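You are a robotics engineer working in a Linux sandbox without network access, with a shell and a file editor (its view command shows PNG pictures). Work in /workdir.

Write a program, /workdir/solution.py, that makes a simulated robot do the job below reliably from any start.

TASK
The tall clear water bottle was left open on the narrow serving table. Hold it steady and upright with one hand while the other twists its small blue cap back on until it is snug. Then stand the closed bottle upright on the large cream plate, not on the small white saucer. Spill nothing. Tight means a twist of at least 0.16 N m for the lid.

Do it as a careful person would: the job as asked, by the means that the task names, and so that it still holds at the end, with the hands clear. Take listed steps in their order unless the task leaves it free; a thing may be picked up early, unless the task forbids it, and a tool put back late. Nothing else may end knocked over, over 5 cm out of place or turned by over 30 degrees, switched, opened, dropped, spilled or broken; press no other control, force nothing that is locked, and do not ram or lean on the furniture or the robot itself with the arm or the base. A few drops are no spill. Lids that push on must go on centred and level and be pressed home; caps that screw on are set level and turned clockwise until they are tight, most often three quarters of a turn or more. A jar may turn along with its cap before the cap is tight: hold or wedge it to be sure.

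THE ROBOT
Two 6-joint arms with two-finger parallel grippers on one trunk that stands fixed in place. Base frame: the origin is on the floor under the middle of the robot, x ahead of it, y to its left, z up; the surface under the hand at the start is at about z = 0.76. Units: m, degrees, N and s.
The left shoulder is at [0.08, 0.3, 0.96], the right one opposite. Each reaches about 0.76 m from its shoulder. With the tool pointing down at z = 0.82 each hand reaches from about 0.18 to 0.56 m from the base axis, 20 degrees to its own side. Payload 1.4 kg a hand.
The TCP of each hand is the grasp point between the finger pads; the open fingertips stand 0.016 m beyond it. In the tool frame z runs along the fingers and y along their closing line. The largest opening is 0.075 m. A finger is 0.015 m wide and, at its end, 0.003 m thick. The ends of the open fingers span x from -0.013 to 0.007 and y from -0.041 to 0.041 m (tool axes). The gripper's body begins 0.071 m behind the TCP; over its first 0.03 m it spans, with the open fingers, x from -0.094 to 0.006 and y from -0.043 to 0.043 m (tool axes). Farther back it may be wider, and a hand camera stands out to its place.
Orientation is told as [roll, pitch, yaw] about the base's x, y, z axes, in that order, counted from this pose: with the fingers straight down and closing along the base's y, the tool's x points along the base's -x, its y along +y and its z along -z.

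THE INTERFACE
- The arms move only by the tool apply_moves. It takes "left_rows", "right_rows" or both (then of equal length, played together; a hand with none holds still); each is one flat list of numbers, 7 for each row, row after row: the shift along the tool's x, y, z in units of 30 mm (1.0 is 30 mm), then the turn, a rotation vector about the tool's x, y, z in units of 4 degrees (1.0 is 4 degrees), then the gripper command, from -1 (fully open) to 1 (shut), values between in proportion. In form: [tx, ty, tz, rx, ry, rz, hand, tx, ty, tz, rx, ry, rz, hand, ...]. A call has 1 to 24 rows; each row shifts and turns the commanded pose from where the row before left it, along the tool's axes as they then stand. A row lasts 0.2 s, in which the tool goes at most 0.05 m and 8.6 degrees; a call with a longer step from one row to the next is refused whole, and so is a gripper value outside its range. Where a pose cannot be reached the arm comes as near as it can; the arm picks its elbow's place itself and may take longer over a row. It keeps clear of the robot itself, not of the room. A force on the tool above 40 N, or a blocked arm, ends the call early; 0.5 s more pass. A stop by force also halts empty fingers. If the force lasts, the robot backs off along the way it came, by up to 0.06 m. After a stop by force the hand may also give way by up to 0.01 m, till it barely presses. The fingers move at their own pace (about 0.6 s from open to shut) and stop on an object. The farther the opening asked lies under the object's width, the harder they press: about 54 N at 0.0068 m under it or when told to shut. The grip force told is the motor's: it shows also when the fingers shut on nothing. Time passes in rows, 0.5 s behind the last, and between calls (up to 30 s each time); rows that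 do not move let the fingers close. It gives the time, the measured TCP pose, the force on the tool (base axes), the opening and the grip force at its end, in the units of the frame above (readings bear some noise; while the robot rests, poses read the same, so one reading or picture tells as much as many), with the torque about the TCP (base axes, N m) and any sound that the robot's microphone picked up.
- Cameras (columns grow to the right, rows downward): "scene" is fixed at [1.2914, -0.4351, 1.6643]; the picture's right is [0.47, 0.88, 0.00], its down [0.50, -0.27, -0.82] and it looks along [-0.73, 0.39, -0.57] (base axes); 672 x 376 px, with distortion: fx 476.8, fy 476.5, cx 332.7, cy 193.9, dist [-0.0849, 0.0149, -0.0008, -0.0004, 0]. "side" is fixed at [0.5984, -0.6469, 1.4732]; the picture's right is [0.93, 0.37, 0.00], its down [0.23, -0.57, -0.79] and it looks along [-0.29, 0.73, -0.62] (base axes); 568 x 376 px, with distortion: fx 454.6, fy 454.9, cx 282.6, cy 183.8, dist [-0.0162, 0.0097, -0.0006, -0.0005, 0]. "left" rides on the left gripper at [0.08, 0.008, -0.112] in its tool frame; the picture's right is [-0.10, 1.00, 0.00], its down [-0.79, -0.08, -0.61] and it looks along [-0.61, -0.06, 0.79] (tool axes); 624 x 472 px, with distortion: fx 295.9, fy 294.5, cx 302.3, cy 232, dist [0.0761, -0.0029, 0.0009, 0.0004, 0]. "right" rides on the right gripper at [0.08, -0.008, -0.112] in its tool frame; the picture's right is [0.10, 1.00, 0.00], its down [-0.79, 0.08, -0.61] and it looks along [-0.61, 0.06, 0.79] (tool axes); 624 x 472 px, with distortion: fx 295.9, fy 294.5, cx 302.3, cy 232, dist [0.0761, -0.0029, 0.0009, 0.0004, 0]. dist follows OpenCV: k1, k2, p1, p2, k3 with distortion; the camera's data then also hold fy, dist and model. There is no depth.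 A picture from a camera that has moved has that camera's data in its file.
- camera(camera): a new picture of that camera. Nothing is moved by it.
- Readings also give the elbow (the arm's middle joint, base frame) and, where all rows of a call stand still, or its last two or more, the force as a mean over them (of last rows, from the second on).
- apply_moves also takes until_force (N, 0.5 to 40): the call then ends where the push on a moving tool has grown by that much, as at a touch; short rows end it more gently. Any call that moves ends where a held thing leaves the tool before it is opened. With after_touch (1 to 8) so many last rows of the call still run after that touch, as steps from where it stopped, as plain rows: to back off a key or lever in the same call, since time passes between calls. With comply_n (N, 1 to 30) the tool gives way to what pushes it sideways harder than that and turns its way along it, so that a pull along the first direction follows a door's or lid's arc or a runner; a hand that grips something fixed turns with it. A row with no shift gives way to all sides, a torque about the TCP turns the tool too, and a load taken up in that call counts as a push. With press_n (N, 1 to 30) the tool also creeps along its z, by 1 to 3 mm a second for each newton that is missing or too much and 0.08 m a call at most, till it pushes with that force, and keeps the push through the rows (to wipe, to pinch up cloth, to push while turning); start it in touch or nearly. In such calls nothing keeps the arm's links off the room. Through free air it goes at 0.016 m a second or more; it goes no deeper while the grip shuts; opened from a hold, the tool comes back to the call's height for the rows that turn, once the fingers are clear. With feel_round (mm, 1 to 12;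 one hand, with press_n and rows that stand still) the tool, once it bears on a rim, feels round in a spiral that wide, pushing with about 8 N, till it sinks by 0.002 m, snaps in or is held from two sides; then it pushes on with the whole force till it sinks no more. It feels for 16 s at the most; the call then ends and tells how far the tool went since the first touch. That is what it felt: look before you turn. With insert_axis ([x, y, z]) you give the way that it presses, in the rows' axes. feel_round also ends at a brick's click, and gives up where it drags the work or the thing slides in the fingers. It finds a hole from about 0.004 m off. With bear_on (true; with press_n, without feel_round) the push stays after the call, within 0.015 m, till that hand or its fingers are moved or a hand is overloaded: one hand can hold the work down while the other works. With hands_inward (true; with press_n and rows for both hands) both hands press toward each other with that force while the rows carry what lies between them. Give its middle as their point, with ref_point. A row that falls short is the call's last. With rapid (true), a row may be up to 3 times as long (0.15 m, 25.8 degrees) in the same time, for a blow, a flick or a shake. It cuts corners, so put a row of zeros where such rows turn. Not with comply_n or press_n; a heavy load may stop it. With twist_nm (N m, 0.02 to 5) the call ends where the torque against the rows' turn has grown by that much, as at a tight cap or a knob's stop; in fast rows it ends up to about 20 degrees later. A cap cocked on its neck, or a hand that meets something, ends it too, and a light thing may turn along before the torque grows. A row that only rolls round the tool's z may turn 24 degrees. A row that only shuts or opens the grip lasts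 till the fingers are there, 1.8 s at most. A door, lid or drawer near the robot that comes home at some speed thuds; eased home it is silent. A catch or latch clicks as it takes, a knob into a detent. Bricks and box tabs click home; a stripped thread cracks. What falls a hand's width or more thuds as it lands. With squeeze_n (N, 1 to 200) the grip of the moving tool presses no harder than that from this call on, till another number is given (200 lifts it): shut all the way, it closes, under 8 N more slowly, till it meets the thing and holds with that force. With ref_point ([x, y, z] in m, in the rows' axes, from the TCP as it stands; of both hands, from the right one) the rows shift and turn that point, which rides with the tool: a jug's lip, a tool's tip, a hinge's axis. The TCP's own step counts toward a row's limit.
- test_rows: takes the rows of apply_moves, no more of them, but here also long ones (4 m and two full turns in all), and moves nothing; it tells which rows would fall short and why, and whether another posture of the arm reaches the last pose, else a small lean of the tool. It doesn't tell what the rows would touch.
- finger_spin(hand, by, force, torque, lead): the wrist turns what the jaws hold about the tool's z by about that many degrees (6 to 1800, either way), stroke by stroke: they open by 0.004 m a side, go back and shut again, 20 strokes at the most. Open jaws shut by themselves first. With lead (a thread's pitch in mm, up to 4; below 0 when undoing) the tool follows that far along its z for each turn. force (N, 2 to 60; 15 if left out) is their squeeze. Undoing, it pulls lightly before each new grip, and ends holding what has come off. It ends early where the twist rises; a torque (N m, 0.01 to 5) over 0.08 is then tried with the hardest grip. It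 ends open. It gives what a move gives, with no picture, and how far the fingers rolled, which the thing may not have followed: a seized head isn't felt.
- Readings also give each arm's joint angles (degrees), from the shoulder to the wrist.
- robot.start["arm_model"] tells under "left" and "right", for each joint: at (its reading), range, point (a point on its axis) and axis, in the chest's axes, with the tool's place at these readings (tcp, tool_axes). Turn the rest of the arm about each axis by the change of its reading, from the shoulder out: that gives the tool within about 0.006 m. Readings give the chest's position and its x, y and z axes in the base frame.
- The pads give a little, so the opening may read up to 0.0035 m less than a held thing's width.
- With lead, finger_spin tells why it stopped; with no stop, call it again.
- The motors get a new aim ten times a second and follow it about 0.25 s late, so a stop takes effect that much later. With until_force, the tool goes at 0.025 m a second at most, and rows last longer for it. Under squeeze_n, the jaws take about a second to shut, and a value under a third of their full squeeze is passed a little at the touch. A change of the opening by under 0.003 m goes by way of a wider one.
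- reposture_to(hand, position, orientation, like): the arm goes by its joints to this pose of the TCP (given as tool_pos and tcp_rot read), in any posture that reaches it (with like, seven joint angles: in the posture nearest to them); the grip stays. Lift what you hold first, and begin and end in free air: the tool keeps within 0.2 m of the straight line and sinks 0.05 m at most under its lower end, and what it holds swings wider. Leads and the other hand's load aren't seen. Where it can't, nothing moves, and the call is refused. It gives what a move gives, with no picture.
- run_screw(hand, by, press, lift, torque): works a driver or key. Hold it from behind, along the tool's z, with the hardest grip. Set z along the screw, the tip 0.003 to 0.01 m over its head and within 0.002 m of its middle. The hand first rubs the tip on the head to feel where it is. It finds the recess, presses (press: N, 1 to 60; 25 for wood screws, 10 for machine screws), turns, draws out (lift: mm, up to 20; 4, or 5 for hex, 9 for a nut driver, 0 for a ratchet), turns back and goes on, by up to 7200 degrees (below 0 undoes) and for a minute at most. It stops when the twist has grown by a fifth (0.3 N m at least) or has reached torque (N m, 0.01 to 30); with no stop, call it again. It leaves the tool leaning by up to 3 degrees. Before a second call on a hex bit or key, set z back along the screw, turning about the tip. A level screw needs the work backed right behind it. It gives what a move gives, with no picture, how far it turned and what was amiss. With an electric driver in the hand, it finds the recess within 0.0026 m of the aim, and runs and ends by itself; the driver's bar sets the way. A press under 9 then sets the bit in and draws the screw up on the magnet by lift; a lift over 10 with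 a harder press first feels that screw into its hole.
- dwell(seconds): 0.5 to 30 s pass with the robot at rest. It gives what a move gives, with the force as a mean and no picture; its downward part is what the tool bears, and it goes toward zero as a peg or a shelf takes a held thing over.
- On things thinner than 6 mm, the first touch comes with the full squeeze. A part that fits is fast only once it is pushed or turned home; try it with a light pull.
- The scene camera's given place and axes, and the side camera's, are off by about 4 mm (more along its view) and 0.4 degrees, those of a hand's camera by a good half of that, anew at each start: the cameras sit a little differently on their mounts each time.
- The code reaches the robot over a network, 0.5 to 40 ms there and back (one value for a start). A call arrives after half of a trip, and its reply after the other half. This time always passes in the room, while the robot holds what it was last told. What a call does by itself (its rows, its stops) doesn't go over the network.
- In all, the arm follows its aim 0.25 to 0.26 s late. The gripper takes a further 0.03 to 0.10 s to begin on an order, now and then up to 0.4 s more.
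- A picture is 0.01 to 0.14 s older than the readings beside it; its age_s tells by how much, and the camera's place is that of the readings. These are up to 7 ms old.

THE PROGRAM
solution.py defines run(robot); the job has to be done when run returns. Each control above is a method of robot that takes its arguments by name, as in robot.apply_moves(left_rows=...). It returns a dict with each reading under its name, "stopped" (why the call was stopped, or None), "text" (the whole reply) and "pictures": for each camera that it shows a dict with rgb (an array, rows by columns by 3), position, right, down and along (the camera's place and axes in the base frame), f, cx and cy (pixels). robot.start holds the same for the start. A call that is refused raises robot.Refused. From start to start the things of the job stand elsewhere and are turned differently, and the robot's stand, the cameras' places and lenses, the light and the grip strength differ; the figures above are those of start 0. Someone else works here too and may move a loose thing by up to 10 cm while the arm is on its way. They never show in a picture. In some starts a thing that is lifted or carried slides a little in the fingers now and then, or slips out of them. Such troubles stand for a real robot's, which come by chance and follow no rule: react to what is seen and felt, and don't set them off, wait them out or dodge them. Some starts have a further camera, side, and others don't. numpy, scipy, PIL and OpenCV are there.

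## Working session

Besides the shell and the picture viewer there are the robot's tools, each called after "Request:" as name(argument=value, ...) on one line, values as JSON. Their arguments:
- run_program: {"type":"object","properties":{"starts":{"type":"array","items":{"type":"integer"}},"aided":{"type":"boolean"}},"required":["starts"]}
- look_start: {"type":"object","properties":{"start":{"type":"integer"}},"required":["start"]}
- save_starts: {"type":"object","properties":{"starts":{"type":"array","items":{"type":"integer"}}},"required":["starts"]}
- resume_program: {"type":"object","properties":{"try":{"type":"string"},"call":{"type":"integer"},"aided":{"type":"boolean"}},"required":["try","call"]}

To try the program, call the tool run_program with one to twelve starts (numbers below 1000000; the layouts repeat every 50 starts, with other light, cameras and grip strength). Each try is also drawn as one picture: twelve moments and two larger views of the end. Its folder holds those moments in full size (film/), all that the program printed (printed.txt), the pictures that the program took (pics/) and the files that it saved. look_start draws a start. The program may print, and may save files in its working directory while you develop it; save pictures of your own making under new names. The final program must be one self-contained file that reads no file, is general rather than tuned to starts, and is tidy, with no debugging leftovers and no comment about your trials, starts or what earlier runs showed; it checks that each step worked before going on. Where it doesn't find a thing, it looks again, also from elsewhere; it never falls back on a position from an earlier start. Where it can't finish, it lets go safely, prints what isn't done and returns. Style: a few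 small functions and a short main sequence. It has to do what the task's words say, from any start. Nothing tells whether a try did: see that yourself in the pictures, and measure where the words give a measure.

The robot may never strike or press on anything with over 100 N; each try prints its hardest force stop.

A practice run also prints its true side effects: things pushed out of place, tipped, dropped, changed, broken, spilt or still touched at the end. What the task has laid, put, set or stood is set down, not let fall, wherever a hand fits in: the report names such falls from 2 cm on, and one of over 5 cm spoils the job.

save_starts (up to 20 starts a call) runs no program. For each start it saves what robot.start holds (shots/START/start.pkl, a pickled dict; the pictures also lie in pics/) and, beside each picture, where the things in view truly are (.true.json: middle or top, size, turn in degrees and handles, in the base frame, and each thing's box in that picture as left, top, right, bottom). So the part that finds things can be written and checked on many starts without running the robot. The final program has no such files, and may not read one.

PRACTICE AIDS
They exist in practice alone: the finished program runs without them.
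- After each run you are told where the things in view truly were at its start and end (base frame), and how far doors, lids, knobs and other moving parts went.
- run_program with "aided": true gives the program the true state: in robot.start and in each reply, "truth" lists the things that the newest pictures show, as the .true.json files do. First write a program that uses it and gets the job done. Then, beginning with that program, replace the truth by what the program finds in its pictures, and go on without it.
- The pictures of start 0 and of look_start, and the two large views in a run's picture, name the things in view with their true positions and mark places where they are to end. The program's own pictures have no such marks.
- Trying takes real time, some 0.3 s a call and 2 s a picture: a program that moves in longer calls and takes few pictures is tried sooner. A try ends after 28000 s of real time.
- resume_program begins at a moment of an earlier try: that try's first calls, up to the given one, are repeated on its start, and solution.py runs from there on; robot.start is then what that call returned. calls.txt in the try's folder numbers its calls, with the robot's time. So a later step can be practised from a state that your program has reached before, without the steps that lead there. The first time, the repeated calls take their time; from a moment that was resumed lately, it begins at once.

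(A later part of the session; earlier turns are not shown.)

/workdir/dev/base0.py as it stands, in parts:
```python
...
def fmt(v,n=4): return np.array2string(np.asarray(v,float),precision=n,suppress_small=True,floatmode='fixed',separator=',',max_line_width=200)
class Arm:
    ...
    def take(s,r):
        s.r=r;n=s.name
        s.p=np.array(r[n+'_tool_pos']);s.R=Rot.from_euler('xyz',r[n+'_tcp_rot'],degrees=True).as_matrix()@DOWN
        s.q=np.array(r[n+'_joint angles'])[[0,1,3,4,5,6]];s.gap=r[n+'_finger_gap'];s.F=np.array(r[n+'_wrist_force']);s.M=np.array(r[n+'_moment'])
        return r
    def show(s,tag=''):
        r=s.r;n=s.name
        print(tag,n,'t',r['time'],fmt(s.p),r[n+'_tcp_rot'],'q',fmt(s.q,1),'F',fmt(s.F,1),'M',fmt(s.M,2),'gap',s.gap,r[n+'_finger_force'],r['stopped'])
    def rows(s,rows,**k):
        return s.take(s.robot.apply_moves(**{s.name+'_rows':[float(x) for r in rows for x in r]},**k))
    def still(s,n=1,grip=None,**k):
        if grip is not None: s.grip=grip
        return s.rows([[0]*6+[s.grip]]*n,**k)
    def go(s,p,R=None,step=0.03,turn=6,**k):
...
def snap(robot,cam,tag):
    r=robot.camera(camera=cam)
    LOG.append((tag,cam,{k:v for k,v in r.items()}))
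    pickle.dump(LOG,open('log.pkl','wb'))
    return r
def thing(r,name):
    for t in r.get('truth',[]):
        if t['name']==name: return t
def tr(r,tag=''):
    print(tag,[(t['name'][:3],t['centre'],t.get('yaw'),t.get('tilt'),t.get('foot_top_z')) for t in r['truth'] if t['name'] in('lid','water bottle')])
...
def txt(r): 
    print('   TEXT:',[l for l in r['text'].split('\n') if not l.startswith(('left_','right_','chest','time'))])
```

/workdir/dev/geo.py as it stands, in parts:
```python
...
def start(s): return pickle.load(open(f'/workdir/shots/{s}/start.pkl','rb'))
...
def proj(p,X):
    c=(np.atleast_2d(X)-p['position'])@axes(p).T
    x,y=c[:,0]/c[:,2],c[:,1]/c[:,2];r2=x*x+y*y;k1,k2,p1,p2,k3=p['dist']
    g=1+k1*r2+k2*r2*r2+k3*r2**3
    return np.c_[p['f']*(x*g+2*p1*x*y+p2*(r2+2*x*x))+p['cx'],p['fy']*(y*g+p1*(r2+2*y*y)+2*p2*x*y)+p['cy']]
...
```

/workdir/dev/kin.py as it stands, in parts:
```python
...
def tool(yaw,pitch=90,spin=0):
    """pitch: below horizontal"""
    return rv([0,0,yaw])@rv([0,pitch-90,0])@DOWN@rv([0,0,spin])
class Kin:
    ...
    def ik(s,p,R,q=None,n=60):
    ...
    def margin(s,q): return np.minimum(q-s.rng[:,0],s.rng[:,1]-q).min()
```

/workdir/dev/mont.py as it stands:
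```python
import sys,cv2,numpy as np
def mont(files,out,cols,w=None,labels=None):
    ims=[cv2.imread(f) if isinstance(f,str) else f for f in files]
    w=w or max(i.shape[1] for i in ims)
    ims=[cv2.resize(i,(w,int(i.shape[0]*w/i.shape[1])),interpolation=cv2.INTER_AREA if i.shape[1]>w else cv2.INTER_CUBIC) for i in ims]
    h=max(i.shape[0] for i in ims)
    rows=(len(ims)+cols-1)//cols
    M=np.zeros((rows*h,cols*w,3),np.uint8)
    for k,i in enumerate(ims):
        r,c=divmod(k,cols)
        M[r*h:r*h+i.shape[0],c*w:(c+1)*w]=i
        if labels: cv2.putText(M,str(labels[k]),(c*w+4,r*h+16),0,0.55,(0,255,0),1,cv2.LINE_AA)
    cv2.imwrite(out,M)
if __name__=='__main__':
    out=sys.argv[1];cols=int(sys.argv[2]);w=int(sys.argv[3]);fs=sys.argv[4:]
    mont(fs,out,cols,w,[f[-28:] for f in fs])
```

```bash
cd /workdir; head -4 runs/005_start5/printed.txt | cut -c1-400; cat > dev/show.py <<'E'
import sys,pickle; sys.path.insert(0,'/workdir/dev')
from mont import mont
run=sys.argv[1]; cols=int(sys.argv[2]); w=int(sys.argv[3]); sel=sys.argv[4:]
L=pickle.load(open(f'{run}/log.pkl','rb'))
idx=[i for i in range(len(L)) if not sel or str(i) in sel or L[i][0] in sel]
print([(i,L[i][0],L[i][1]) for i in range(len(L))])
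mont([L[i][2]['pictures'][L[i][1]]['rgb'][:,:,::-1].copy() for i in idx],'/workdir/dev/o.png',cols,w,[f'{i} {L[i][0]} {L[i][1]}' for i in idx])
E
python3 dev/show.py runs/005_start5 3 624 1 2 5 6 7 8 9 10 12 13 14 0
```

```text
touch right t 6.5 [ 0.4095,-0.2899, 0.7768] [0.1, 0.3, 1.7] q [ 1.6,39.9,99.2,41.2,89.9, 0.0] F [2.0,0.3,0.9] M [-0.06,-0.02, 0.00] gap 0.0751 0.2 stopped in row 9 (right hand): the force on the tool changed by as much as was asked; the commanded pose now lies on the row's line, as far along as the tool got
   TEXT: ["right joints allow a turn about the tool's z of: [120.0, -120.0]", "stopped in row 9 (right hand): the force on the tool changed by as much as was asked; the commanded pose now lies on the row's line, as far along as the tool got"]
up right t 7.2 [ 0.4088,-0.2895, 0.7769] [0.1, 0.4, 1.7] q [ 1.7,39.7,99.4,41.2,89.9, 0.0] F [ 0.2, 0.8,-0.1] M [ 0.01,-0.06, 0.03] gap 0.0751 0.1 None
closed right t 9.7 [ 0.4078,-0.2897, 0.7768] [0.1, 0.5, 1.6] q [ 1.7,39.7,99.5,41.3,89.9, 0.0] F [0.3,0.3,0.4] M [ 0.00,-0.03, 0.02] gap 0.031 26.8 None
[(0, 'cap8', 'right'), (1, 'cap3', 'right'), (2, 'capgrip', 'right'), (3, 'caplift', 'right'), (4, 'park', 'right'), (5, 'b16', 'left'), (6, 'b10', 'left'), (7, 'b6', 'left'), (8, 'b0', 'left'), (9, 'grip', 'left'), (10, 'near', 'right'), (11, 'over', 'right'), (12, 'over', 'right'), (13, 'over', 'left'), (14, 'over', 'side')]
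```

View /workdir/dev/o.png

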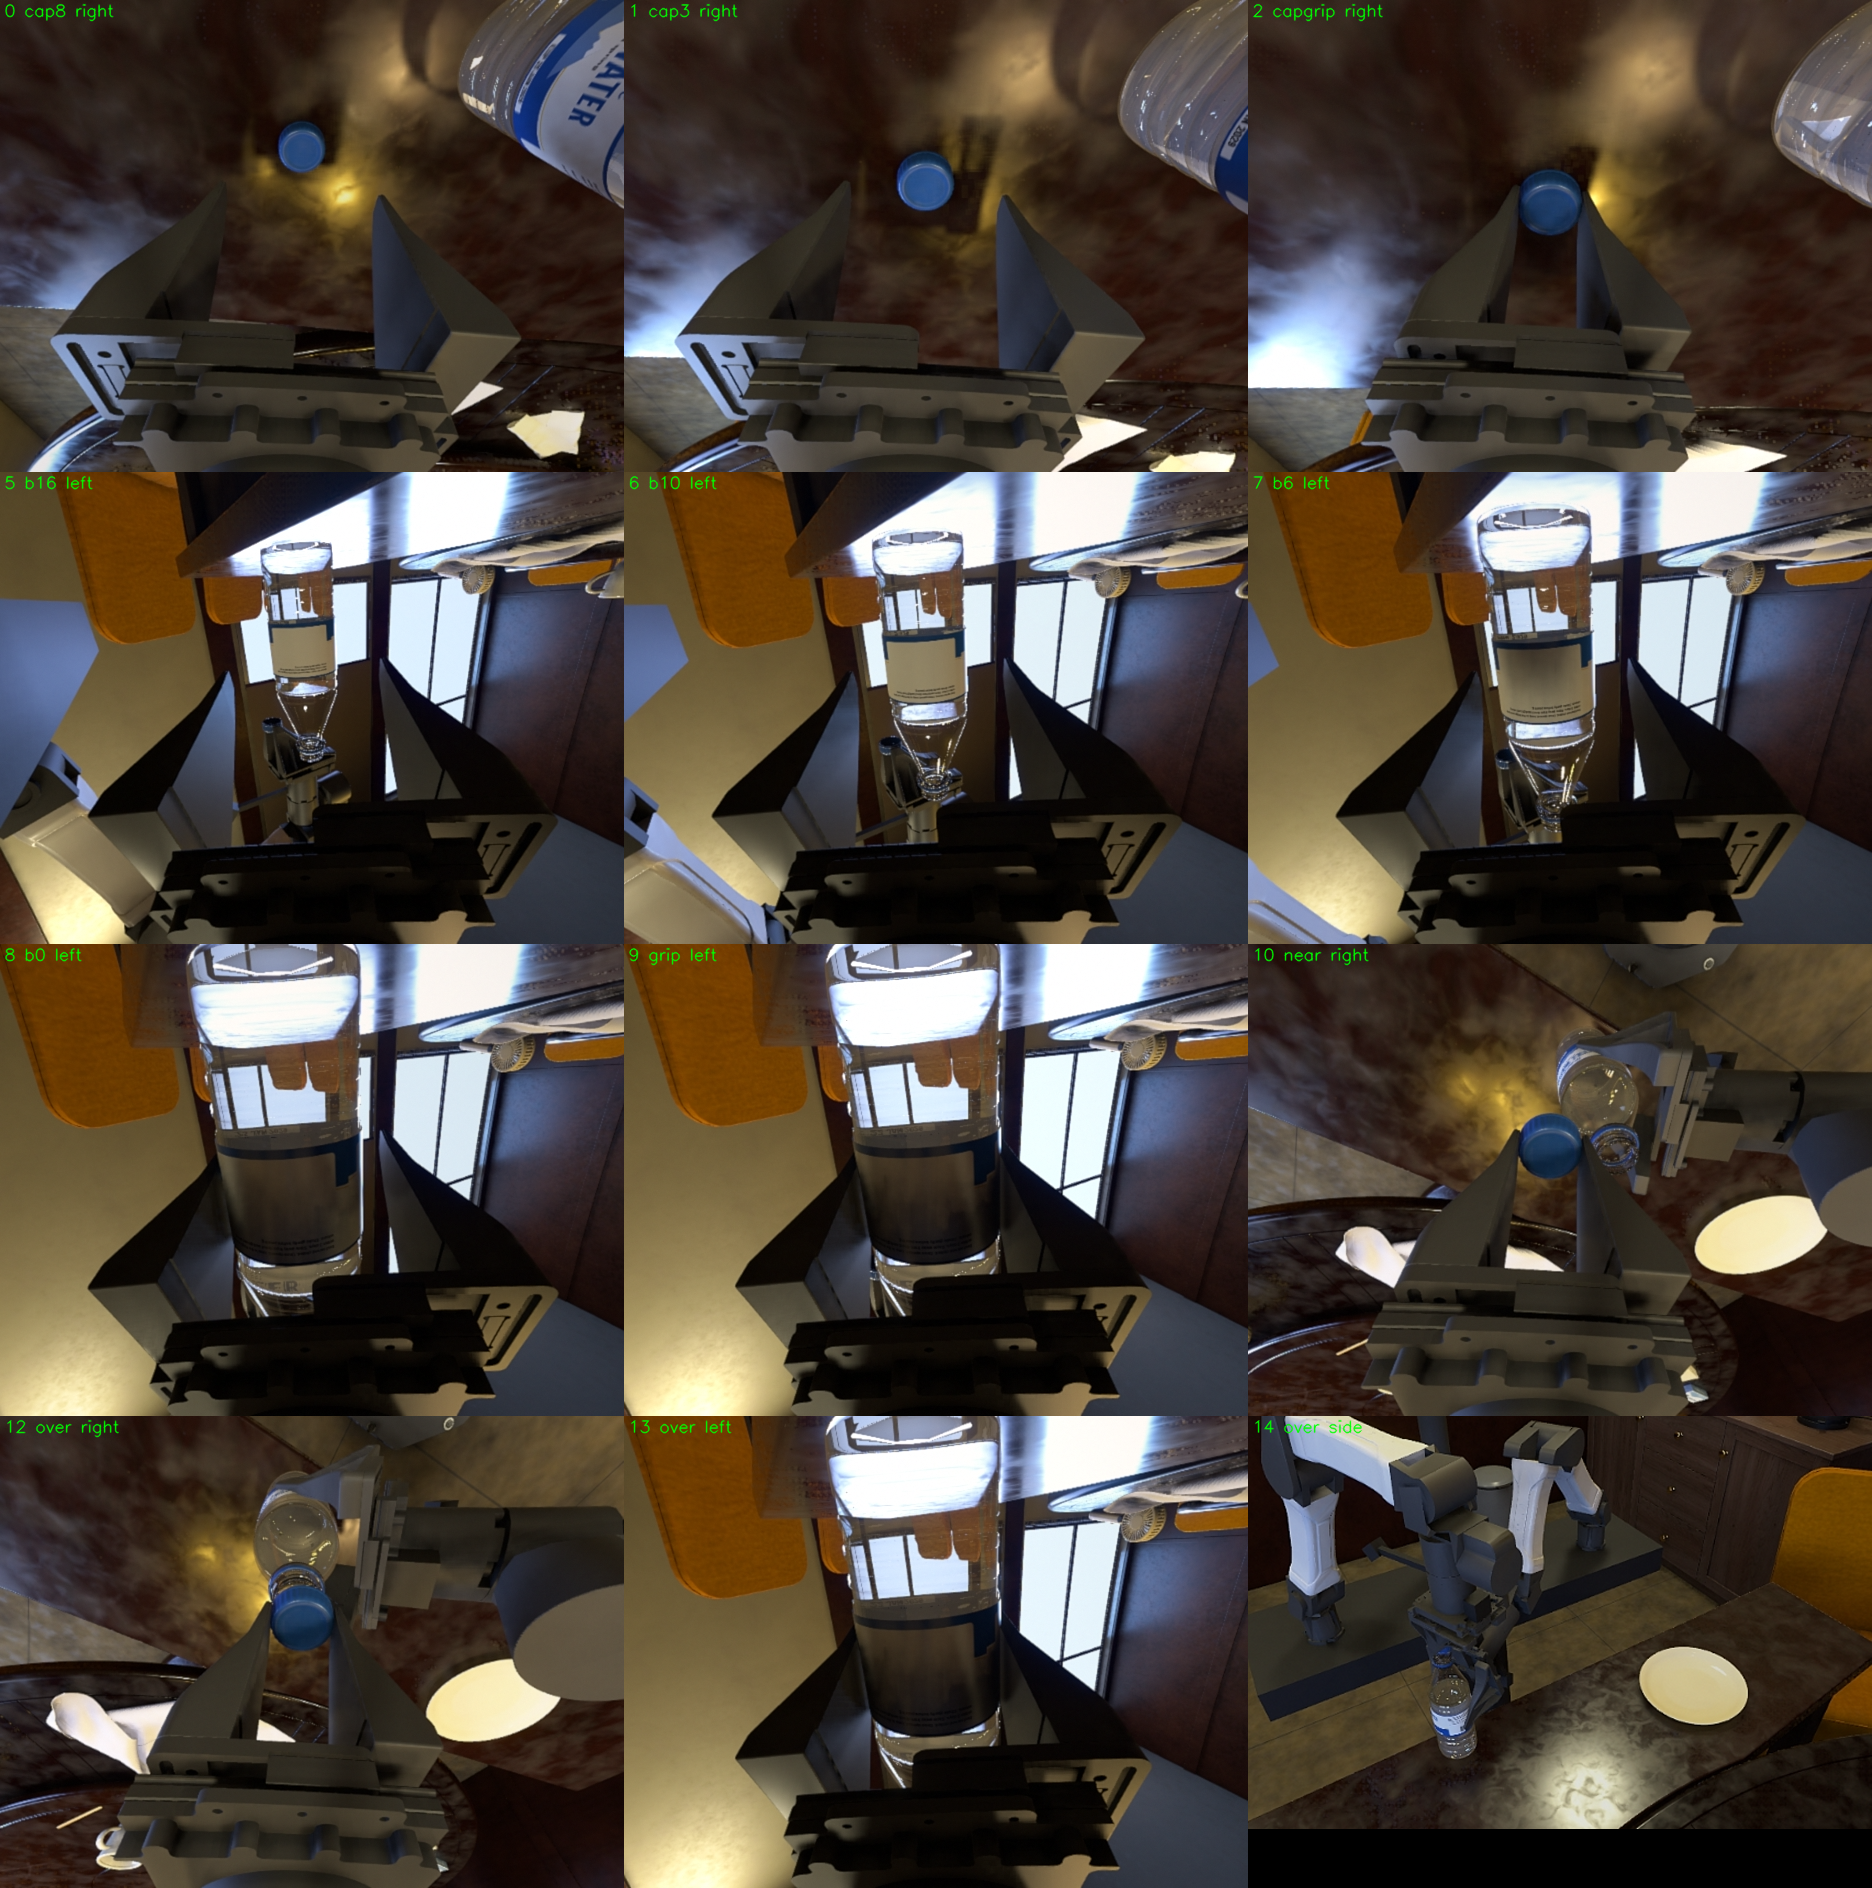

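```bash
cd /workdir; tail -5 runs/005_start5/calls.txt; cat > dev/e3.py <<'E'
def run(robot):
    r=robot.dwell(seconds=0.5)
    robot.start.update(r)
    if 'arm_model' not in robot.start: print('no model')
    R=Arm(robot,'right');L=Arm(robot,'left');R.grip=L.grip=1
    R.show('s')
    R.go(R.p+[0,-.003,0]);R.show('c');tr(snap(robot,'right','c'))
    r=R.go(R.p+[0,0,-.03],step=.002,until_force=5);R.show('touch');tr(snap(robot,'right','touch'))
    r=R.still(5,press_n=5);R.show('press');txt(r);tr(snap(robot,'right','press'))
    for i in range(3):
        r=R.take(robot.finger_spin(hand='right',by=120,force=20,torque=.25,lead=3));R.show('spin');txt(r);tr(snap(robot,'right','spin'))
    for i in range(2):
        r=R.take(robot.finger_spin(hand='right',by=720,force=20,torque=.25,lead=3));R.show('spin');txt(r);tr(snap(robot,'right','spin'))
E
cat dev/kin.py dev/base0.py dev/e3.py > solution.py
```

```text
41 33.1 s apply_moves
42 33.8 s apply_moves
43 33.8 s camera
44 33.9 s camera
45 33.9 s camera
```

Request:
resume_program(try="005_start5", call=43, aided=true)

```text
start 5: the program ran to its end; ended at 235 s after 17 calls; force stops 0; side effects: water bottle is still touched; picture: runs/006_start5/film.png
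truly, at the start (base frame, m): water bottle middle [0.349, -0.174, 0.866], turned -25.0 degrees; side plate middle [0.471, 0.247, 0.77], turned -7.0 degrees; lid middle [0.409, -0.29, 0.766], turned -90.0 degrees
truly, at the end (base frame, m): water bottle middle [0.355, -0.175, 0.867], turned -14.0 degrees; side plate middle [0.471, 0.247, 0.77], turned -7.0 degrees; lid middle [0.357, -0.174, 0.973], turned -162.0 degrees
ed; the commanded pose now lies on the row's line, as far along as the tool got
 [('wat', [0.353, -0.176, 0.867], -15.0, 1, [0.76, 0.974]), ('lid', [0.354, -0.176, 0.988], -68.0, 1, [0.981, 0.995])]
press right t 38.1 [ 0.3559,-0.1755, 0.9861] [0.0, -0.3, 23.7] q [22.9,20.5,78.9,80.3,90.0,-0.8] F [4.8,1.5,2.8] M [ 0.01, 0.10,-0.03] gap 0.0308 27.1 None
   TEXT: ["right joints allow a turn about the tool's z of: [120.0, -120.0]"]
 [('wat', [0.353, -0.176, 0.867], -15.0, 1, [0.76, 0.974]), ('lid', [0.354, -0.176, 0.976], -68.0, 1, [0.969, 0.982])]
spin right t 67.8 [ 0.3563,-0.1785, 0.9774] [-1.4, 0.1, -102.7] q [ 14.9,  6.5, 98.3, 76.3, 89.3,117.6] F [2.5,2.3,1.4] M [-0.11,-0.04,-0.02] gap 0.0311 15.9 the arm has no room for the strokes
   TEXT: ['fingers rolled: 103.0', 'strokes: 5', 'stopped: the arm has no room for the strokes']
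 [('wat', [0.354, -0.176, 0.867], -15.0, 1, [0.76, 0.974]), ('lid', [0.356, -0.176, 0.973], -167.0, 1, [0.966, 0.979])]
spin right t 95.4 [ 0.3547,-0.1777, 0.9726] [-1.3, 0.3, -97.9] q [ 14.8,  6.8, 99.0, 75.2, 89.2,112.7] F [5.1,1.1,1.8] M [-0.06,-0.03, 0.07] gap 0.0311 16.9 the arm has no room for the strokes
   TEXT: ['fingers rolled: 3.0', 'strokes: 3', 'stopped: the arm has no room for the strokes']
 [('wat', [0.353, -0.176, 0.867], -15.0, 1, [0.76, 0.974]), ('lid', [0.355, -0.176, 0.972], -167.0, 1, [0.966, 0.979])]
spin right t 166.8 [ 0.3555,-0.1822, 0.9557] [-1.0, 0.9, -103.7] q [ 14.0,  5.6,104.4, 70.5, 88.7,117.7] F [2.6,0.3,1.4] M [ 0.00, 0.02,-0.02] gap 0.0751 0.0 None
   TEXT: ['fingers rolled: 3.0', 'strokes: 3']
 [('wat', [0.355, -0.175, 0.867], -14.0, 2, [0.759, 0.975]), ('lid', [0.358, -0.175, 0.973], -162.0, 2, [0.966, 0.98])]
spin right t 198.8 [ 0.3540,-0.1858, 0.9518] [-1.2, 1.0, -104.3] q [ 13.4,  5.2,105.8, 69.6, 88.5,117.7] F [1.7,0.6,0.5] M [ 0.03,-0.02, 0.04] gap 0.0309 16.1 the arm has no room for the strokes
   TEXT: ['fingers rolled: 3.0', 'strokes: 3', 'stopped: the arm has no room for the strokes']
 [('wat', [0.354, -0.175, 0.867], -15.0, 1, [0.76, 0.974]), ('lid', [0.356, -0.175, 0.973], -162.0, 1, [0.966, 0.98])]
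spin right t 235.5 [ 0.3496,-0.1988, 0.9443] [-1.9, -0.6, -105.6] q [ 11.8,  5.0,107.4, 69.5, 89.7,117.4] F [-0.4,-0.4, 0.3] M [-0.05,-0.02,-0.01] gap 0.0001 6.0 the grip shut on nothing
   TEXT: ['fingers rolled: 2.0', 'strokes: 2', 'stopped: the grip shut on nothing']
 [('wat', [0.355, -0.175, 0.867], -14.0, 1, [0.76, 0.974]), ('lid', [0.357, -0.174, 0.973], -162.0, 1, [0.966, 0.98])]
```

```bash
cd /workdir; head -5 runs/006_start5/printed.txt | cut -c1-300; cat > dev/crop.py <<'E'
import sys,pickle; sys.path.insert(0,'/workdir/dev')
from mont import mont
import cv2
run=sys.argv[1]; cols=int(sys.argv[2]); x0,y0,x1,y1=map(int,sys.argv[3].split(',')); w=int(sys.argv[4]); sel=sys.argv[5:]
L=pickle.load(open(f'{run}/log.pkl','rb'))
idx=[i for i in range(len(L)) if not sel or str(i) in sel or L[i][0] in sel]
mont([L[i][2]['pictures'][L[i][1]]['rgb'][y0:y1,x0:x1,::-1].copy() for i in idx],'/workdir/dev/o.png',cols,w,[f'{i} {L[i][0]} {L[i][1]}' for i in idx])
E
python3 dev/crop.py runs/006_start5 4 220,110,400,290 450
```

```text
s right t 34.8 [ 0.3549,-0.1739, 0.9997] [0.0, -0.3, 23.6] q [23.2,20.8,75.4,83.6,90.0,-0.4] F [-3.5,-1.1,-0.5] M [ 0.00, 0.04,-0.01] gap 0.0308 27.0 None
c right t 35.5 [ 0.3553,-0.1755, 0.9997] [0.0, -0.3, 23.6] q [22.9,20.7,75.4,83.5,90.0,-0.7] F [-0.9, 1.7, 0.5] M [-0.02, 0.01,-0.06] gap 0.0308 26.8 None
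 [('wat', [0.353, -0.176, 0.867], -15.0, 1, [0.76, 0.974]), ('lid', [0.354, -0.175, 0.989], -68.0, 1, [0.982, 0.996])]
touch right t 36.6 [ 0.3551,-0.1760, 0.9986] [0.0, -0.1, 23.7] q [22.9,20.7,75.7,83.5,90.0,-0.8] F [-2.5,-1.6,-1.5] M [ 0.00,-0.03,-0.03] gap 0.0308 26.9 stopped in row 3 (right hand): the force on the tool changed by as much as was asked; the commanded pose now lies on the row's line, as far along 
 [('wat', [0.353, -0.176, 0.867], -15.0, 1, [0.76, 0.974]), ('lid', [0.354, -0.176, 0.988], -68.0, 1, [0.981, 0.995])]
```

View /workdir/dev/o.png

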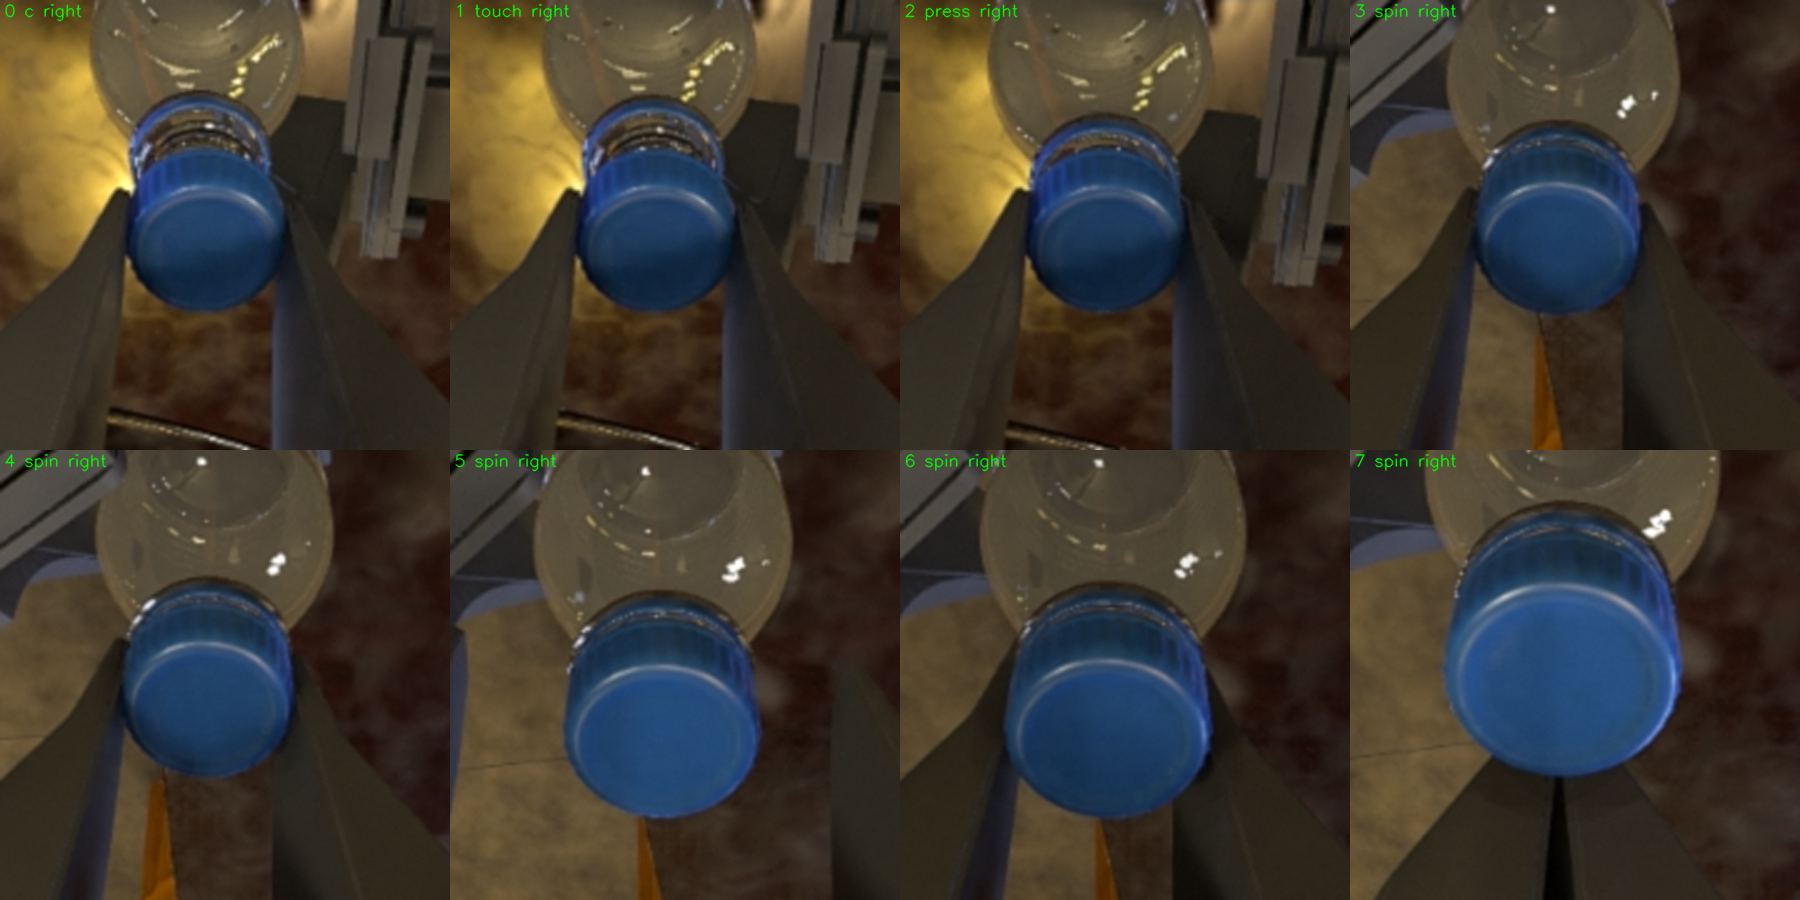

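```bash
cd /workdir; cat > dev/e3.py <<'E'
def run(robot):
    r=robot.dwell(seconds=0.5)
    robot.start.update(r)
    R=Arm(robot,'right');L=Arm(robot,'left');R.grip=L.grip=1
    R.rows([[0,0,0,0,0,-5,1]]*5);R.show('back')
    for i in range(3):
        r=snap(robot,'right','over');tr(r)
        d=np.array(thing(r,'water bottle')['centre'])-thing(r,'lid')['centre'];d[2]=0;d[0]+=.001
        if np.linalg.norm(d)<.0012:break
        R.go(R.p+d)
    for i in range(5):
        R.go(R.p+[0,0,-.005],step=.002);R.show('down')
    tr(snap(robot,'right','down'))
    for s in range(3):
        for i in range(8):
            r=R.rows([[0,0,.004,0,0,3,1]]*2+[[0]*6+[1]]*3,squeeze_n=20);R.show('turn');print('   L',fmt(r['left_moment'],2),fmt(r['left_wrist_force'],1),r['left_tool_pos']);t=[l for l in r['text'].split('\n') if not l.startswith(('left','right','chest','time'))]
            if t:print(t)
            if i%2: tr(snap(robot,'right','turn'))
        R.still(1,-.3);R.rows([[0,0,0,0,0,-6,-.3]]*8);R.show('back');R.still(1,1,squeeze_n=20);R.show('regrip');tr(snap(robot,'right','regrip'))
E
cat dev/kin.py dev/base0.py dev/e3.py > solution.py
```

```text
(no output)
```

Request:
resume_program(try="005_start5", call=43, aided=true)

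```text
start 5: the program ran to its end; ended at 98 s after 59 calls; force stops 0; side effects: water bottle is still touched; water bottle/cap is still touched; picture: runs/007_start5/film.png
truly, at the start (base frame, m): water bottle middle [0.349, -0.174, 0.866], turned -25.0 degrees; side plate middle [0.471, 0.247, 0.77], turned -7.0 degrees; lid middle [0.409, -0.29, 0.766], turned -90.0 degrees
truly, at the end (base frame, m): water bottle middle [0.341, -0.183, 0.867], turned -18.0 degrees; side plate middle [0.471, 0.247, 0.77], turned -7.0 degrees; lid middle [0.343, -0.184, 0.97], turned 119.0 degrees
418, -0.1854, 0.8492]
turn right t 82.3 [ 0.3706,-0.1854, 0.9694] [-4.6, -1.1, 43.1] q [ 24.7, 19.8, 83.6, 74.1, 94.0,-18.5] F [-2.7,-0.7,-1.9] M [ 0.02,-0.08, 0.02] gap 0.0 9.3 None
   L [ 0.07,-0.23,-0.03] [-1.1,-0.2, 0.3] [0.3418, -0.1854, 0.8491]
 [('wat', [0.344, -0.182, 0.867], -18.0, 1, [0.76, 0.974]), ('lid', [0.345, -0.183, 0.97], 119.0, 1, [0.964, 0.977])]
turn right t 83.9 [ 0.3695,-0.1879, 0.9690] [-4.4, -2.3, 19.0] q [21.8,20.4,82.7,74.8,94.5, 2.8] F [ 0.1,-0.8,-0.6] M [-0.09,-0.02, 0.02] gap 0.0 9.4 None
   L [ 0.02,-0.22, 0.00] [-1.4,-0.4, 0.4] [0.3418, -0.1853, 0.8491]
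turn right t 85.4 [ 0.3686,-0.1884, 0.9660] [-3.9, -2.8, -4.8] q [19.1,20.4,83.3,75.4,94.6,24.0] F [4.2,1.3,0.9] M [-0.09, 0.05, 0.04] gap 0.0 9.1 None
   L [ 0.09,-0.18, 0.03] [-1.8,-0.6,-0.5] [0.342, -0.1852, 0.8491]
 [('wat', [0.344, -0.182, 0.867], -17.0, 1, [0.76, 0.974]), ('lid', [0.346, -0.183, 0.97], 120.0, 1, [0.963, 0.977])]
turn right t 87.0 [ 0.3678,-0.1901, 0.9651] [-2.9, -3.9, -29.3] q [16.6,18.1,86.4,74.9,94.8,45.9] F [5.5,1.5,1.1] M [-0.06, 0.05, 0.05] gap 0.0 9.5 None
   L [ 0.03,-0.22, 0.01] [-1.4,-0.5, 0.3] [0.3421, -0.1851, 0.8491]
turn right t 88.5 [ 0.3678,-0.1918, 0.9648] [-1.3, -5.0, -53.3] q [14.8,14.6,90.8,73.9,95.1,68.1] F [ 4.9,-0.3, 2.0] M [-0.08, 0.03, 0.03] gap 0.0 9.8 None
   L [ 0.01,-0.19,-0.01] [-0.7,-0.5, 0.6] [0.3422, -0.185, 0.8491]
 [('wat', [0.344, -0.181, 0.867], -17.0, 1, [0.76, 0.974]), ('lid', [0.346, -0.182, 0.97], 120.0, 1, [0.963, 0.977])]
turn right t 90.0 [ 0.3674,-0.1932, 0.9652] [0.9, -5.2, -77.9] q [14.1,10.4,95.9,73.0,95.3,92.0] F [ 4.0,-0.1, 0.9] M [-0.08, 0.03, 0.00] gap 0.0 9.4 None
   L [-0.02,-0.16, 0.00] [-1.2,-0.7, 0.3] [0.3423, -0.1849, 0.8491]
turn right t 91.5 [ 0.3664,-0.1933, 0.9654] [2.4, -4.1, -102.1] q [ 14.7,  6.7,100.3, 72.8, 94.7,116.7] F [ 2.4,-0.8, 0.5] M [-0.08, 0.10, 0.02] gap 0.0 9.8 None
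   L [-0.03,-0.15, 0.02] [-1.8, 0.2,-0.8] [0.3423, -0.1848, 0.8491]
 [('wat', [0.345, -0.181, 0.867], -17.0, 1, [0.76, 0.974]), ('lid', [0.346, -0.181, 0.97], 120.0, 1, [0.963, 0.977])]
back right t 94.6 [ 0.3818,-0.1670, 0.9713] [-6.2, -0.9, 90.7] q [ 29.9, 15.4, 89.2, 69.6, 92.2,-60.9] F [8.1,7.0,5.6] M [-0.15, 0.13,-0.22] gap 0.0486 0.1 None
regrip right t 97.9 [ 0.3676,-0.1796, 0.9696] [-2.9, 1.9, 90.9] q [ 29.7, 15.2, 90.1, 73.1, 93.1,-61.4] F [2.8,2.5,3.1] M [ 0.03, 0.11,-0.05] gap 0.0 2.5 None
 [('wat', [0.341, -0.183, 0.867], -18.0, 1, [0.76, 0.974]), ('lid', [0.343, -0.184, 0.97], 119.0, 1, [0.963, 0.978])]
```

```bash
cd /workdir; grep -v '^   L' runs/007_start5/printed.txt | sed 's/right t//; s/q \[.*\] F/F/' | cut -c1-200
```

```text
back  36.4 [ 0.3574,-0.1750, 0.9973] [0.5, -0.2, 123.0] F [ 1.5, 0.1,-0.7] M [-0.05, 0.02,-0.04] gap 0.0307 26.6 None
 [('wat', [0.353, -0.176, 0.867], -15.0, 1, [0.76, 0.974]), ('lid', [0.355, -0.178, 0.985], 31.0, 2, [0.978, 0.992])]
 [('wat', [0.353, -0.176, 0.867], -15.0, 1, [0.76, 0.974]), ('lid', [0.354, -0.176, 0.985], 32.0, 2, [0.977, 0.992])]
down  38.2 [ 0.3569,-0.1730, 0.9927] [0.6, -0.2, 123.3] F [1.5,0.7,1.7] M [-0.04, 0.01, 0.00] gap 0.0307 26.2 None
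down  39.4 [ 0.3567,-0.1730, 0.9872] [0.7, -0.2, 123.3] F [ 1.3,-0.2, 0.4] M [-0.03, 0.00, 0.00] gap 0.0307 26.9 None
down  40.5 [ 0.3561,-0.1736, 0.9855] [0.6, 0.0, 123.3] F [4.6,2.3,3.8] M [-0.09, 0.15, 0.02] gap 0.0307 26.0 None
down  41.6 [ 0.3551,-0.1742, 0.9851] [0.1, 0.0, 123.3] F [2.8,1.8,4.8] M [-0.12, 0.28,-0.01] gap 0.0309 26.6 None
down  42.7 [ 0.3550,-0.1744, 0.9849] [-0.3, 0.1, 123.3] F [ 4.3, 1.0,10.2] M [-0.16, 0.37,-0.01] gap 0.0309 26.0 None
 [('wat', [0.352, -0.176, 0.867], -16.0, 0, [0.76, 0.973]), ('lid', [0.352, -0.177, 0.973], 32.0, 0, [0.966, 0.98])]
turn  44.2 [ 0.3537,-0.1754, 0.9841] [-1.1, 0.2, 100.0] F [-3.1,-1.5, 3.1] M [0.03,0.34,0.03] gap 0.0307 23.2 None
turn  45.8 [ 0.3540,-0.1757, 0.9835] [-1.1, 0.0, 76.2] F [-3.4,-1.8, 3.9] M [0.08,0.20,0.02] gap 0.0307 22.3 None
 [('wat', [0.352, -0.176, 0.867], -16.0, 0, [0.76, 0.973]), ('lid', [0.351, -0.177, 0.973], -15.0, 1, [0.966, 0.979])]
turn  47.3 [ 0.3541,-0.1751, 0.9826] [-0.9, -0.3, 52.2] F [-1.9,-1.6, 4.5] M [0.04,0.19,0.05] gap 0.0307 23.0 None
turn  48.8 [ 0.3540,-0.1756, 0.9821] [-0.7, -0.7, 28.3] F [0.0,0.7,3.3] M [-0.07,-0.02, 0.05] gap 0.0307 22.0 None
 [('wat', [0.352, -0.176, 0.866], -15.0, 0, [0.76, 0.973]), ('lid', [0.352, -0.176, 0.972], -63.0, 0, [0.965, 0.978])]
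turn  50.4 [ 0.3544,-0.1752, 0.9813] [-0.5, -0.7, 4.2] F [1.3,0.1,6.7] M [-0.10,-0.06, 0.03] gap 0.0307 22.1 None
turn  51.9 [ 0.3543,-0.1751, 0.9808] [-0.3, -0.8, -19.7] F [2.7,1.2,7.1] M [ 0.02,-0.09, 0.05] gap 0.0307 22.2 None
 [('wat', [0.353, -0.176, 0.867], -15.0, 0, [0.76, 0.973]), ('lid', [0.353, -0.176, 0.971], -111.0, 0, [0.965, 0.978])]
turn  53.4 [ 0.3547,-0.1747, 0.9804] [0.1, -0.6, -43.9] F [2.8,0.8,7.0] M [-0.19,-0.06, 0.10] gap 0.0307 21.7 None
turn  54.9 [ 0.3547,-0.1745, 0.9803] [0.4, -0.6, -67.8] F [2.4,1.1,7.4] M [-0.19, 0.09, 0.07] gap 0.0307 22.8 None
 [('wat', [0.353, -0.176, 0.867], -15.0, 0, [0.76, 0.973]), ('lid', [0.354, -0.175, 0.971], -160.0, 0, [0.964, 0.978])]
back  58.4 [ 0.3570,-0.1730, 0.9701] [0.4, -0.3, 123.1] F [3.9,2.2,0.4] M [-0.03, 0.01,-0.03] gap 0.0488 0.1 None
regrip  60.5 [ 0.3556,-0.1731, 0.9703] [0.4, -0.2, 123.3] F [1.9,1.8,0.2] M [-0.01,-0.04,-0.03] gap 0.0301 16.8 None
 [('wat', [0.353, -0.176, 0.867], -15.0, 0, [0.76, 0.973]), ('lid', [0.354, -0.176, 0.971], -160.0, 0, [0.964, 0.978])]
turn  62.1 [ 0.3556,-0.1742, 0.9695] [0.0, 0.3, 100.0] F [-2.8,-2.0, 0.2] M [-0.01,-0.10, 0.07] gap 0.0301 16.5 None
turn  63.6 [ 0.3555,-0.1741, 0.9690] [-0.2, 0.3, 76.3] F [-4.2,-1.6,-0.4] M [ 0.03,-0.03, 0.06] gap 0.0301 16.7 None
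 [('wat', [0.353, -0.176, 0.867], -15.0, 0, [0.76, 0.973]), ('lid', [0.354, -0.176, 0.971], 154.0, 0, [0.964, 0.977])]
turn  65.1 [ 0.3554,-0.1747, 0.9685] [-0.2, 0.6, 53.4] F [-4.0,-2.6, 0.3] M [ 0.04,-0.04, 0.24] gap 0.0301 17.2 None
turn  66.7 [ 0.3556,-0.1748, 0.9681] [-0.6, 0.6, 30.4] F [-3.4,-1.9, 0.8] M [ 0.02,-0.02, 0.39] gap 0.0308 18.3 None
 [('wat', [0.352, -0.177, 0.867], -16.0, 0, [0.76, 0.973]), ('lid', [0.353, -0.176, 0.97], 121.0, 0, [0.963, 0.977])]
turn  68.2 [ 0.3572,-0.1757, 0.9677] [-1.1, 0.1, 6.6] F [ 3.5, 1.7,-0.7] M [-0.04, 0.09, 0.42] gap 0.0308 18.1 None
turn  69.7 [ 0.3583,-0.1777, 0.9673] [-1.4, -0.7, -17.9] F [5.6,0.3,1.8] M [0.08,0.03,0.38] gap 0.0305 17.1 None
 [('wat', [0.351, -0.177, 0.867], -16.0, 0, [0.76, 0.973]), ('lid', [0.351, -0.177, 0.97], 120.0, 0, [0.963, 0.977])]
turn  71.3 [ 0.3620,-0.1830, 0.9673] [-1.0, -2.6, -44.4] F [ 2.6,-3.6, 0.1] M [ 0.00,-0.03, 0.05] gap 0.0266 15.9 None
turn  72.4 [ 0.3610,-0.1931, 0.9673] [-0.8, -4.9, -66.5] F [-3.3, 0.2,-2.3] M [-0.08, 0.03,-0.02] gap 0.0127 0.1 stopped in row 4 (right hand): the held thing left the tool; the commanded pose is now 
['stopped in row 4 (right hand): the held thing left the tool; the commanded pose is now the measured one']
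 [('wat', [0.353, -0.176, 0.867], -15.0, 1, [0.76, 0.974]), ('lid', [0.354, -0.173, 0.97], 122.0, 1, [0.963, 0.978])]
back  75.9 [ 0.3837,-0.1670, 0.9729] [-6.5, -1.3, 90.7] F [4.3,3.4,4.1] M [-0.04, 0.16,-0.12] gap 0.0488 0.2 None
regrip  79.2 [ 0.3694,-0.1786, 0.9703] [-3.4, 1.6, 90.7] F [1.4,2.7,2.3] M [ 0.04, 0.02,-0.04] gap 0.0 9.5 None
 [('wat', [0.344, -0.182, 0.867], -17.0, 1, [0.76, 0.974]), ('lid', [0.345, -0.184, 0.97], 119.0, 1, [0.964, 0.977])]
turn  80.8 [ 0.3705,-0.1818, 0.9702] [-4.6, 0.4, 67.4] F [-2.5,-1.3,-1.4] M [ 0.01,-0.08, 0.02] gap 0.0 9.8 None
turn  82.3 [ 0.3706,-0.1854, 0.9694] [-4.6, -1.1, 43.1] F [-2.7,-0.7,-1.9] M [ 0.02,-0.08, 0.02] gap 0.0 9.3 None
 [('wat', [0.344, -0.182, 0.867], -18.0, 1, [0.76, 0.974]), ('lid', [0.345, -0.183, 0.97], 119.0, 1, [0.964, 0.977])]
turn  83.9 [ 0.3695,-0.1879, 0.9690] [-4.4, -2.3, 19.0] F [ 0.1,-0.8,-0.6] M [-0.09,-0.02, 0.02] gap 0.0 9.4 None
turn  85.4 [ 0.3686,-0.1884, 0.9660] [-3.9, -2.8, -4.8] F [4.2,1.3,0.9] M [-0.09, 0.05, 0.04] gap 0.0 9.1 None
 [('wat', [0.344, -0.182, 0.867], -17.0, 1, [0.76, 0.974]), ('lid', [0.346, -0.183, 0.97], 120.0, 1, [0.963, 0.977])]
turn  87.0 [ 0.3678,-0.1901, 0.9651] [-2.9, -3.9, -29.3] F [5.5,1.5,1.1] M [-0.06, 0.05, 0.05] gap 0.0 9.5 None
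turn  88.5 [ 0.3678,-0.1918, 0.9648] [-1.3, -5.0, -53.3] F [ 4.9,-0.3, 2.0] M [-0.08, 0.03, 0.03] gap 0.0 9.8 None
 [('wat', [0.344, -0.181, 0.867], -17.0, 1, [0.76, 0.974]), ('lid', [0.346, -0.182, 0.97], 120.0, 1, [0.963, 0.977])]
turn  90.0 [ 0.3674,-0.1932, 0.9652] [0.9, -5.2, -77.9] F [ 4.0,-0.1, 0.9] M [-0.08, 0.03, 0.00] gap 0.0 9.4 None
turn  91.5 [ 0.3664,-0.1933, 0.9654] [2.4, -4.1, -102.1] F [ 2.4,-0.8, 0.5] M [-0.08, 0.10, 0.02] gap 0.0 9.8 None
 [('wat', [0.345, -0.181, 0.867], -17.0, 1, [0.76, 0.974]), ('lid', [0.346, -0.181, 0.97], 120.0, 1, [0.963, 0.977])]
back  94.6 [ 0.3818,-0.1670, 0.9713] [-6.2, -0.9, 90.7] F [8.1,7.0,5.6] M [-0.15, 0.13,-0.22] gap 0.0486 0.1 None
regrip  97.9 [ 0.3676,-0.1796, 0.9696] [-2.9, 1.9, 90.9] F [2.8,2.5,3.1] M [ 0.03, 0.11,-0.05] gap 0.0 2.5 None
 [('wat', [0.341, -0.183, 0.867], -18.0, 1, [0.76, 0.974]), ('lid', [0.343, -0.184, 0.97], 119.0, 1, [0.963, 0.978])]
```

```bash
cd /workdir; python3 - <<'E'
import sys; sys.path.insert(0,'dev')
from geo import *; from kin import *
np.set_printoptions(precision=0,suppress=True,linewidth=150)
st=start(0); K={h:Kin(st['arm_model'][h],np.array(st['chest position'])) for h in['left','right']}
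k=K['right']
def m(p,R):
    q,e=k.ik(np.array(p),R,n=100); return '%3.0f'%k.margin(q) if e<1e-3 else '  .'
for z in (.86,.90):
  print('z',z,'cols r', np.arange(.22,.45,.02).round(2).tolist())
  for pitch in (15,20,25,30):
    for yaw in (0,30,50,70):
        print(pitch,yaw,*[m([.06+r,-.3,z],tool(yaw,pitch)) for r in np.arange(.22,.45,.02)])
print('neck z=.965/1.03, r',np.arange(.26,.66,.04).round(2).tolist())
for z in (.965,1.0,1.04):
  for pitch in (90,75,60,45):
    print(z,pitch,*[m([.06+r,-.3,z],tool(0,pitch)) for r in np.arange(.26,.66,.04)])
E
python3 - <<'E'
import sys; sys.path.insert(0,'/workdir/dev')
from geo import *; from mont import mont
ims=[];lab=[]
for s in (0,9,21,13,24,44,48,33):
    st=start(s);p=st['pictures']['scene' if s not in(13,) else 'side']
    xs=np.arange(0.9,-.1,-.004);ys=np.arange(.9,-.9,-.004)
    X,Y=np.meshgrid(xs,ys,indexing='ij');uv=proj(p,np.c_[X.ravel(),Y.ravel(),0*X.ravel()+.76]).astype('f4').reshape(*X.shape,2)
    im=cv2.remap(p['rgb'][:,:,::-1],uv[...,0],uv[...,1],1);im=(255*(im/255.)**.6).astype('u1')
    for x in np.arange(0,.9,.1): cv2.line(im,(0,int((.9-x)/.004)),(12,int((.9-x)/.004)),(0,255,0))
    cv2.circle(im,(300,210),int(.36/.004),(0,0,255))
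    ims.append(im);lab.append(s)
mont(ims,'/workdir/dev/o.png',3,600,lab)
E
```

```text
z 0.86 cols r [0.22, 0.24, 0.26, 0.28, 0.3, 0.32, 0.34, 0.36, 0.38, 0.4, 0.42, 0.44]
15 0   .   .   .   .   .   .   3   8  12  15  18  20
15 30   .   .   .   .   4   8  12  16  20  25  29  31
15 50  13  13  14  15  16  18  19  20  21  22  23  24
15 70   .   .   .   .   .   1   6  11  13  13  13  13
20 0   .   .   .   .   .   2   6  11  15  20  25  29
20 30   .   .   .   3   6  10  14  19  23  28  32  37
20 50  18  18  19  20  22  23  24  25  26  26  27  28
20 70   .   .   .   1   6  11  15  18  18  18  18  18
25 0   .   .   .   .   1   6  10  14  19  23  28  33
25 30   .   1   3   6  10  14  18  22  26  31  35  40
25 50  18  19  21  23  26  28  29  29  30  31  32  32
25 70   .   0   5  10  14  18  21  23  23  23  23  23
30 0   .   .   .   2   6  10  14  18  23  27  32  37
30 30   3   5   7  10  14  18  22  26  30  35  39  44
30 50  18  20  22  25  28  32  34  34  35  36  36  37
30 70   4   8  13  17  20  23  26  28  28  28  28  28
z 0.9 cols r [0.22, 0.24, 0.26, 0.28, 0.3, 0.32, 0.34, 0.36, 0.38, 0.4, 0.42, 0.44]
15 0   .   .   .   .   .   1   5  10  14  19  23  28
15 30   .   .   1   3   7  10  14  18  22  26  31  36
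15 50  13  13  14  15  16  18  19  20  21  22  23  24
15 70   .   .   .   .   .   1   6  11  13  13  13  13
20 0   .   .   .   .   2   6   9  14  18  22  27  31
20 30   3   4   5   8  11  14  18  22  26  30  34  39
20 50  18  18  19  20  22  23  24  25  26  26  27  28
20 70   .   .   .   1   6  11  15  18  18  18  18  18
25 0   .   .   1   4   7  10  14  18  22  26  31  35
25 30   7   8  10  12  15  18  22  26  30  34  38  43
25 50  23  24  25  26  27  28  29  29  30  31  32  32
25 70   .   0   5  10  14  18  21  23  23  23  23  23
30 0   3   4   6   9  12  15  19  23  27  31  35  40
30 30  10  12  14  16  19  22  26  30  34  38  43  47
30 50  24  26  28  30  32  33  34  34  35  36  36  37
30 70   4   8  13  17  20  23  26  28  28  28  28  28
neck z=.965/1.03, r [0.26, 0.3, 0.34, 0.38, 0.42, 0.46, 0.5, 0.54, 0.58, 0.62]
0.965 90  16  14  10   5   .   .   .   .   .   .
0.965 75  30  30  29  27  23  16   .   .   .   .
0.965 60  44  47  48  48  46  43  38  30   .   .
0.965 45  34  39  45  53  61  69  66  62  56  36
1.0 90   8   6   2   .   .   .   .   .   .   .
1.0 75  22  22  21  19  14   4   .   .   .   .
1.0 60  36  39  40  40  38  35  29  15   .   .
1.0 45  42  47  53  60  62  61  58  54  47   .
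1.04 90   .   .   .   .   .   .   .   .   .   .
1.04 75  13  13  12   8   1   .   .   .   .   .
1.04 60  28  30  31  31  29  25  16   .   .   .
1.04 45  43  48  51  52  53  52  49  44  34   .
```

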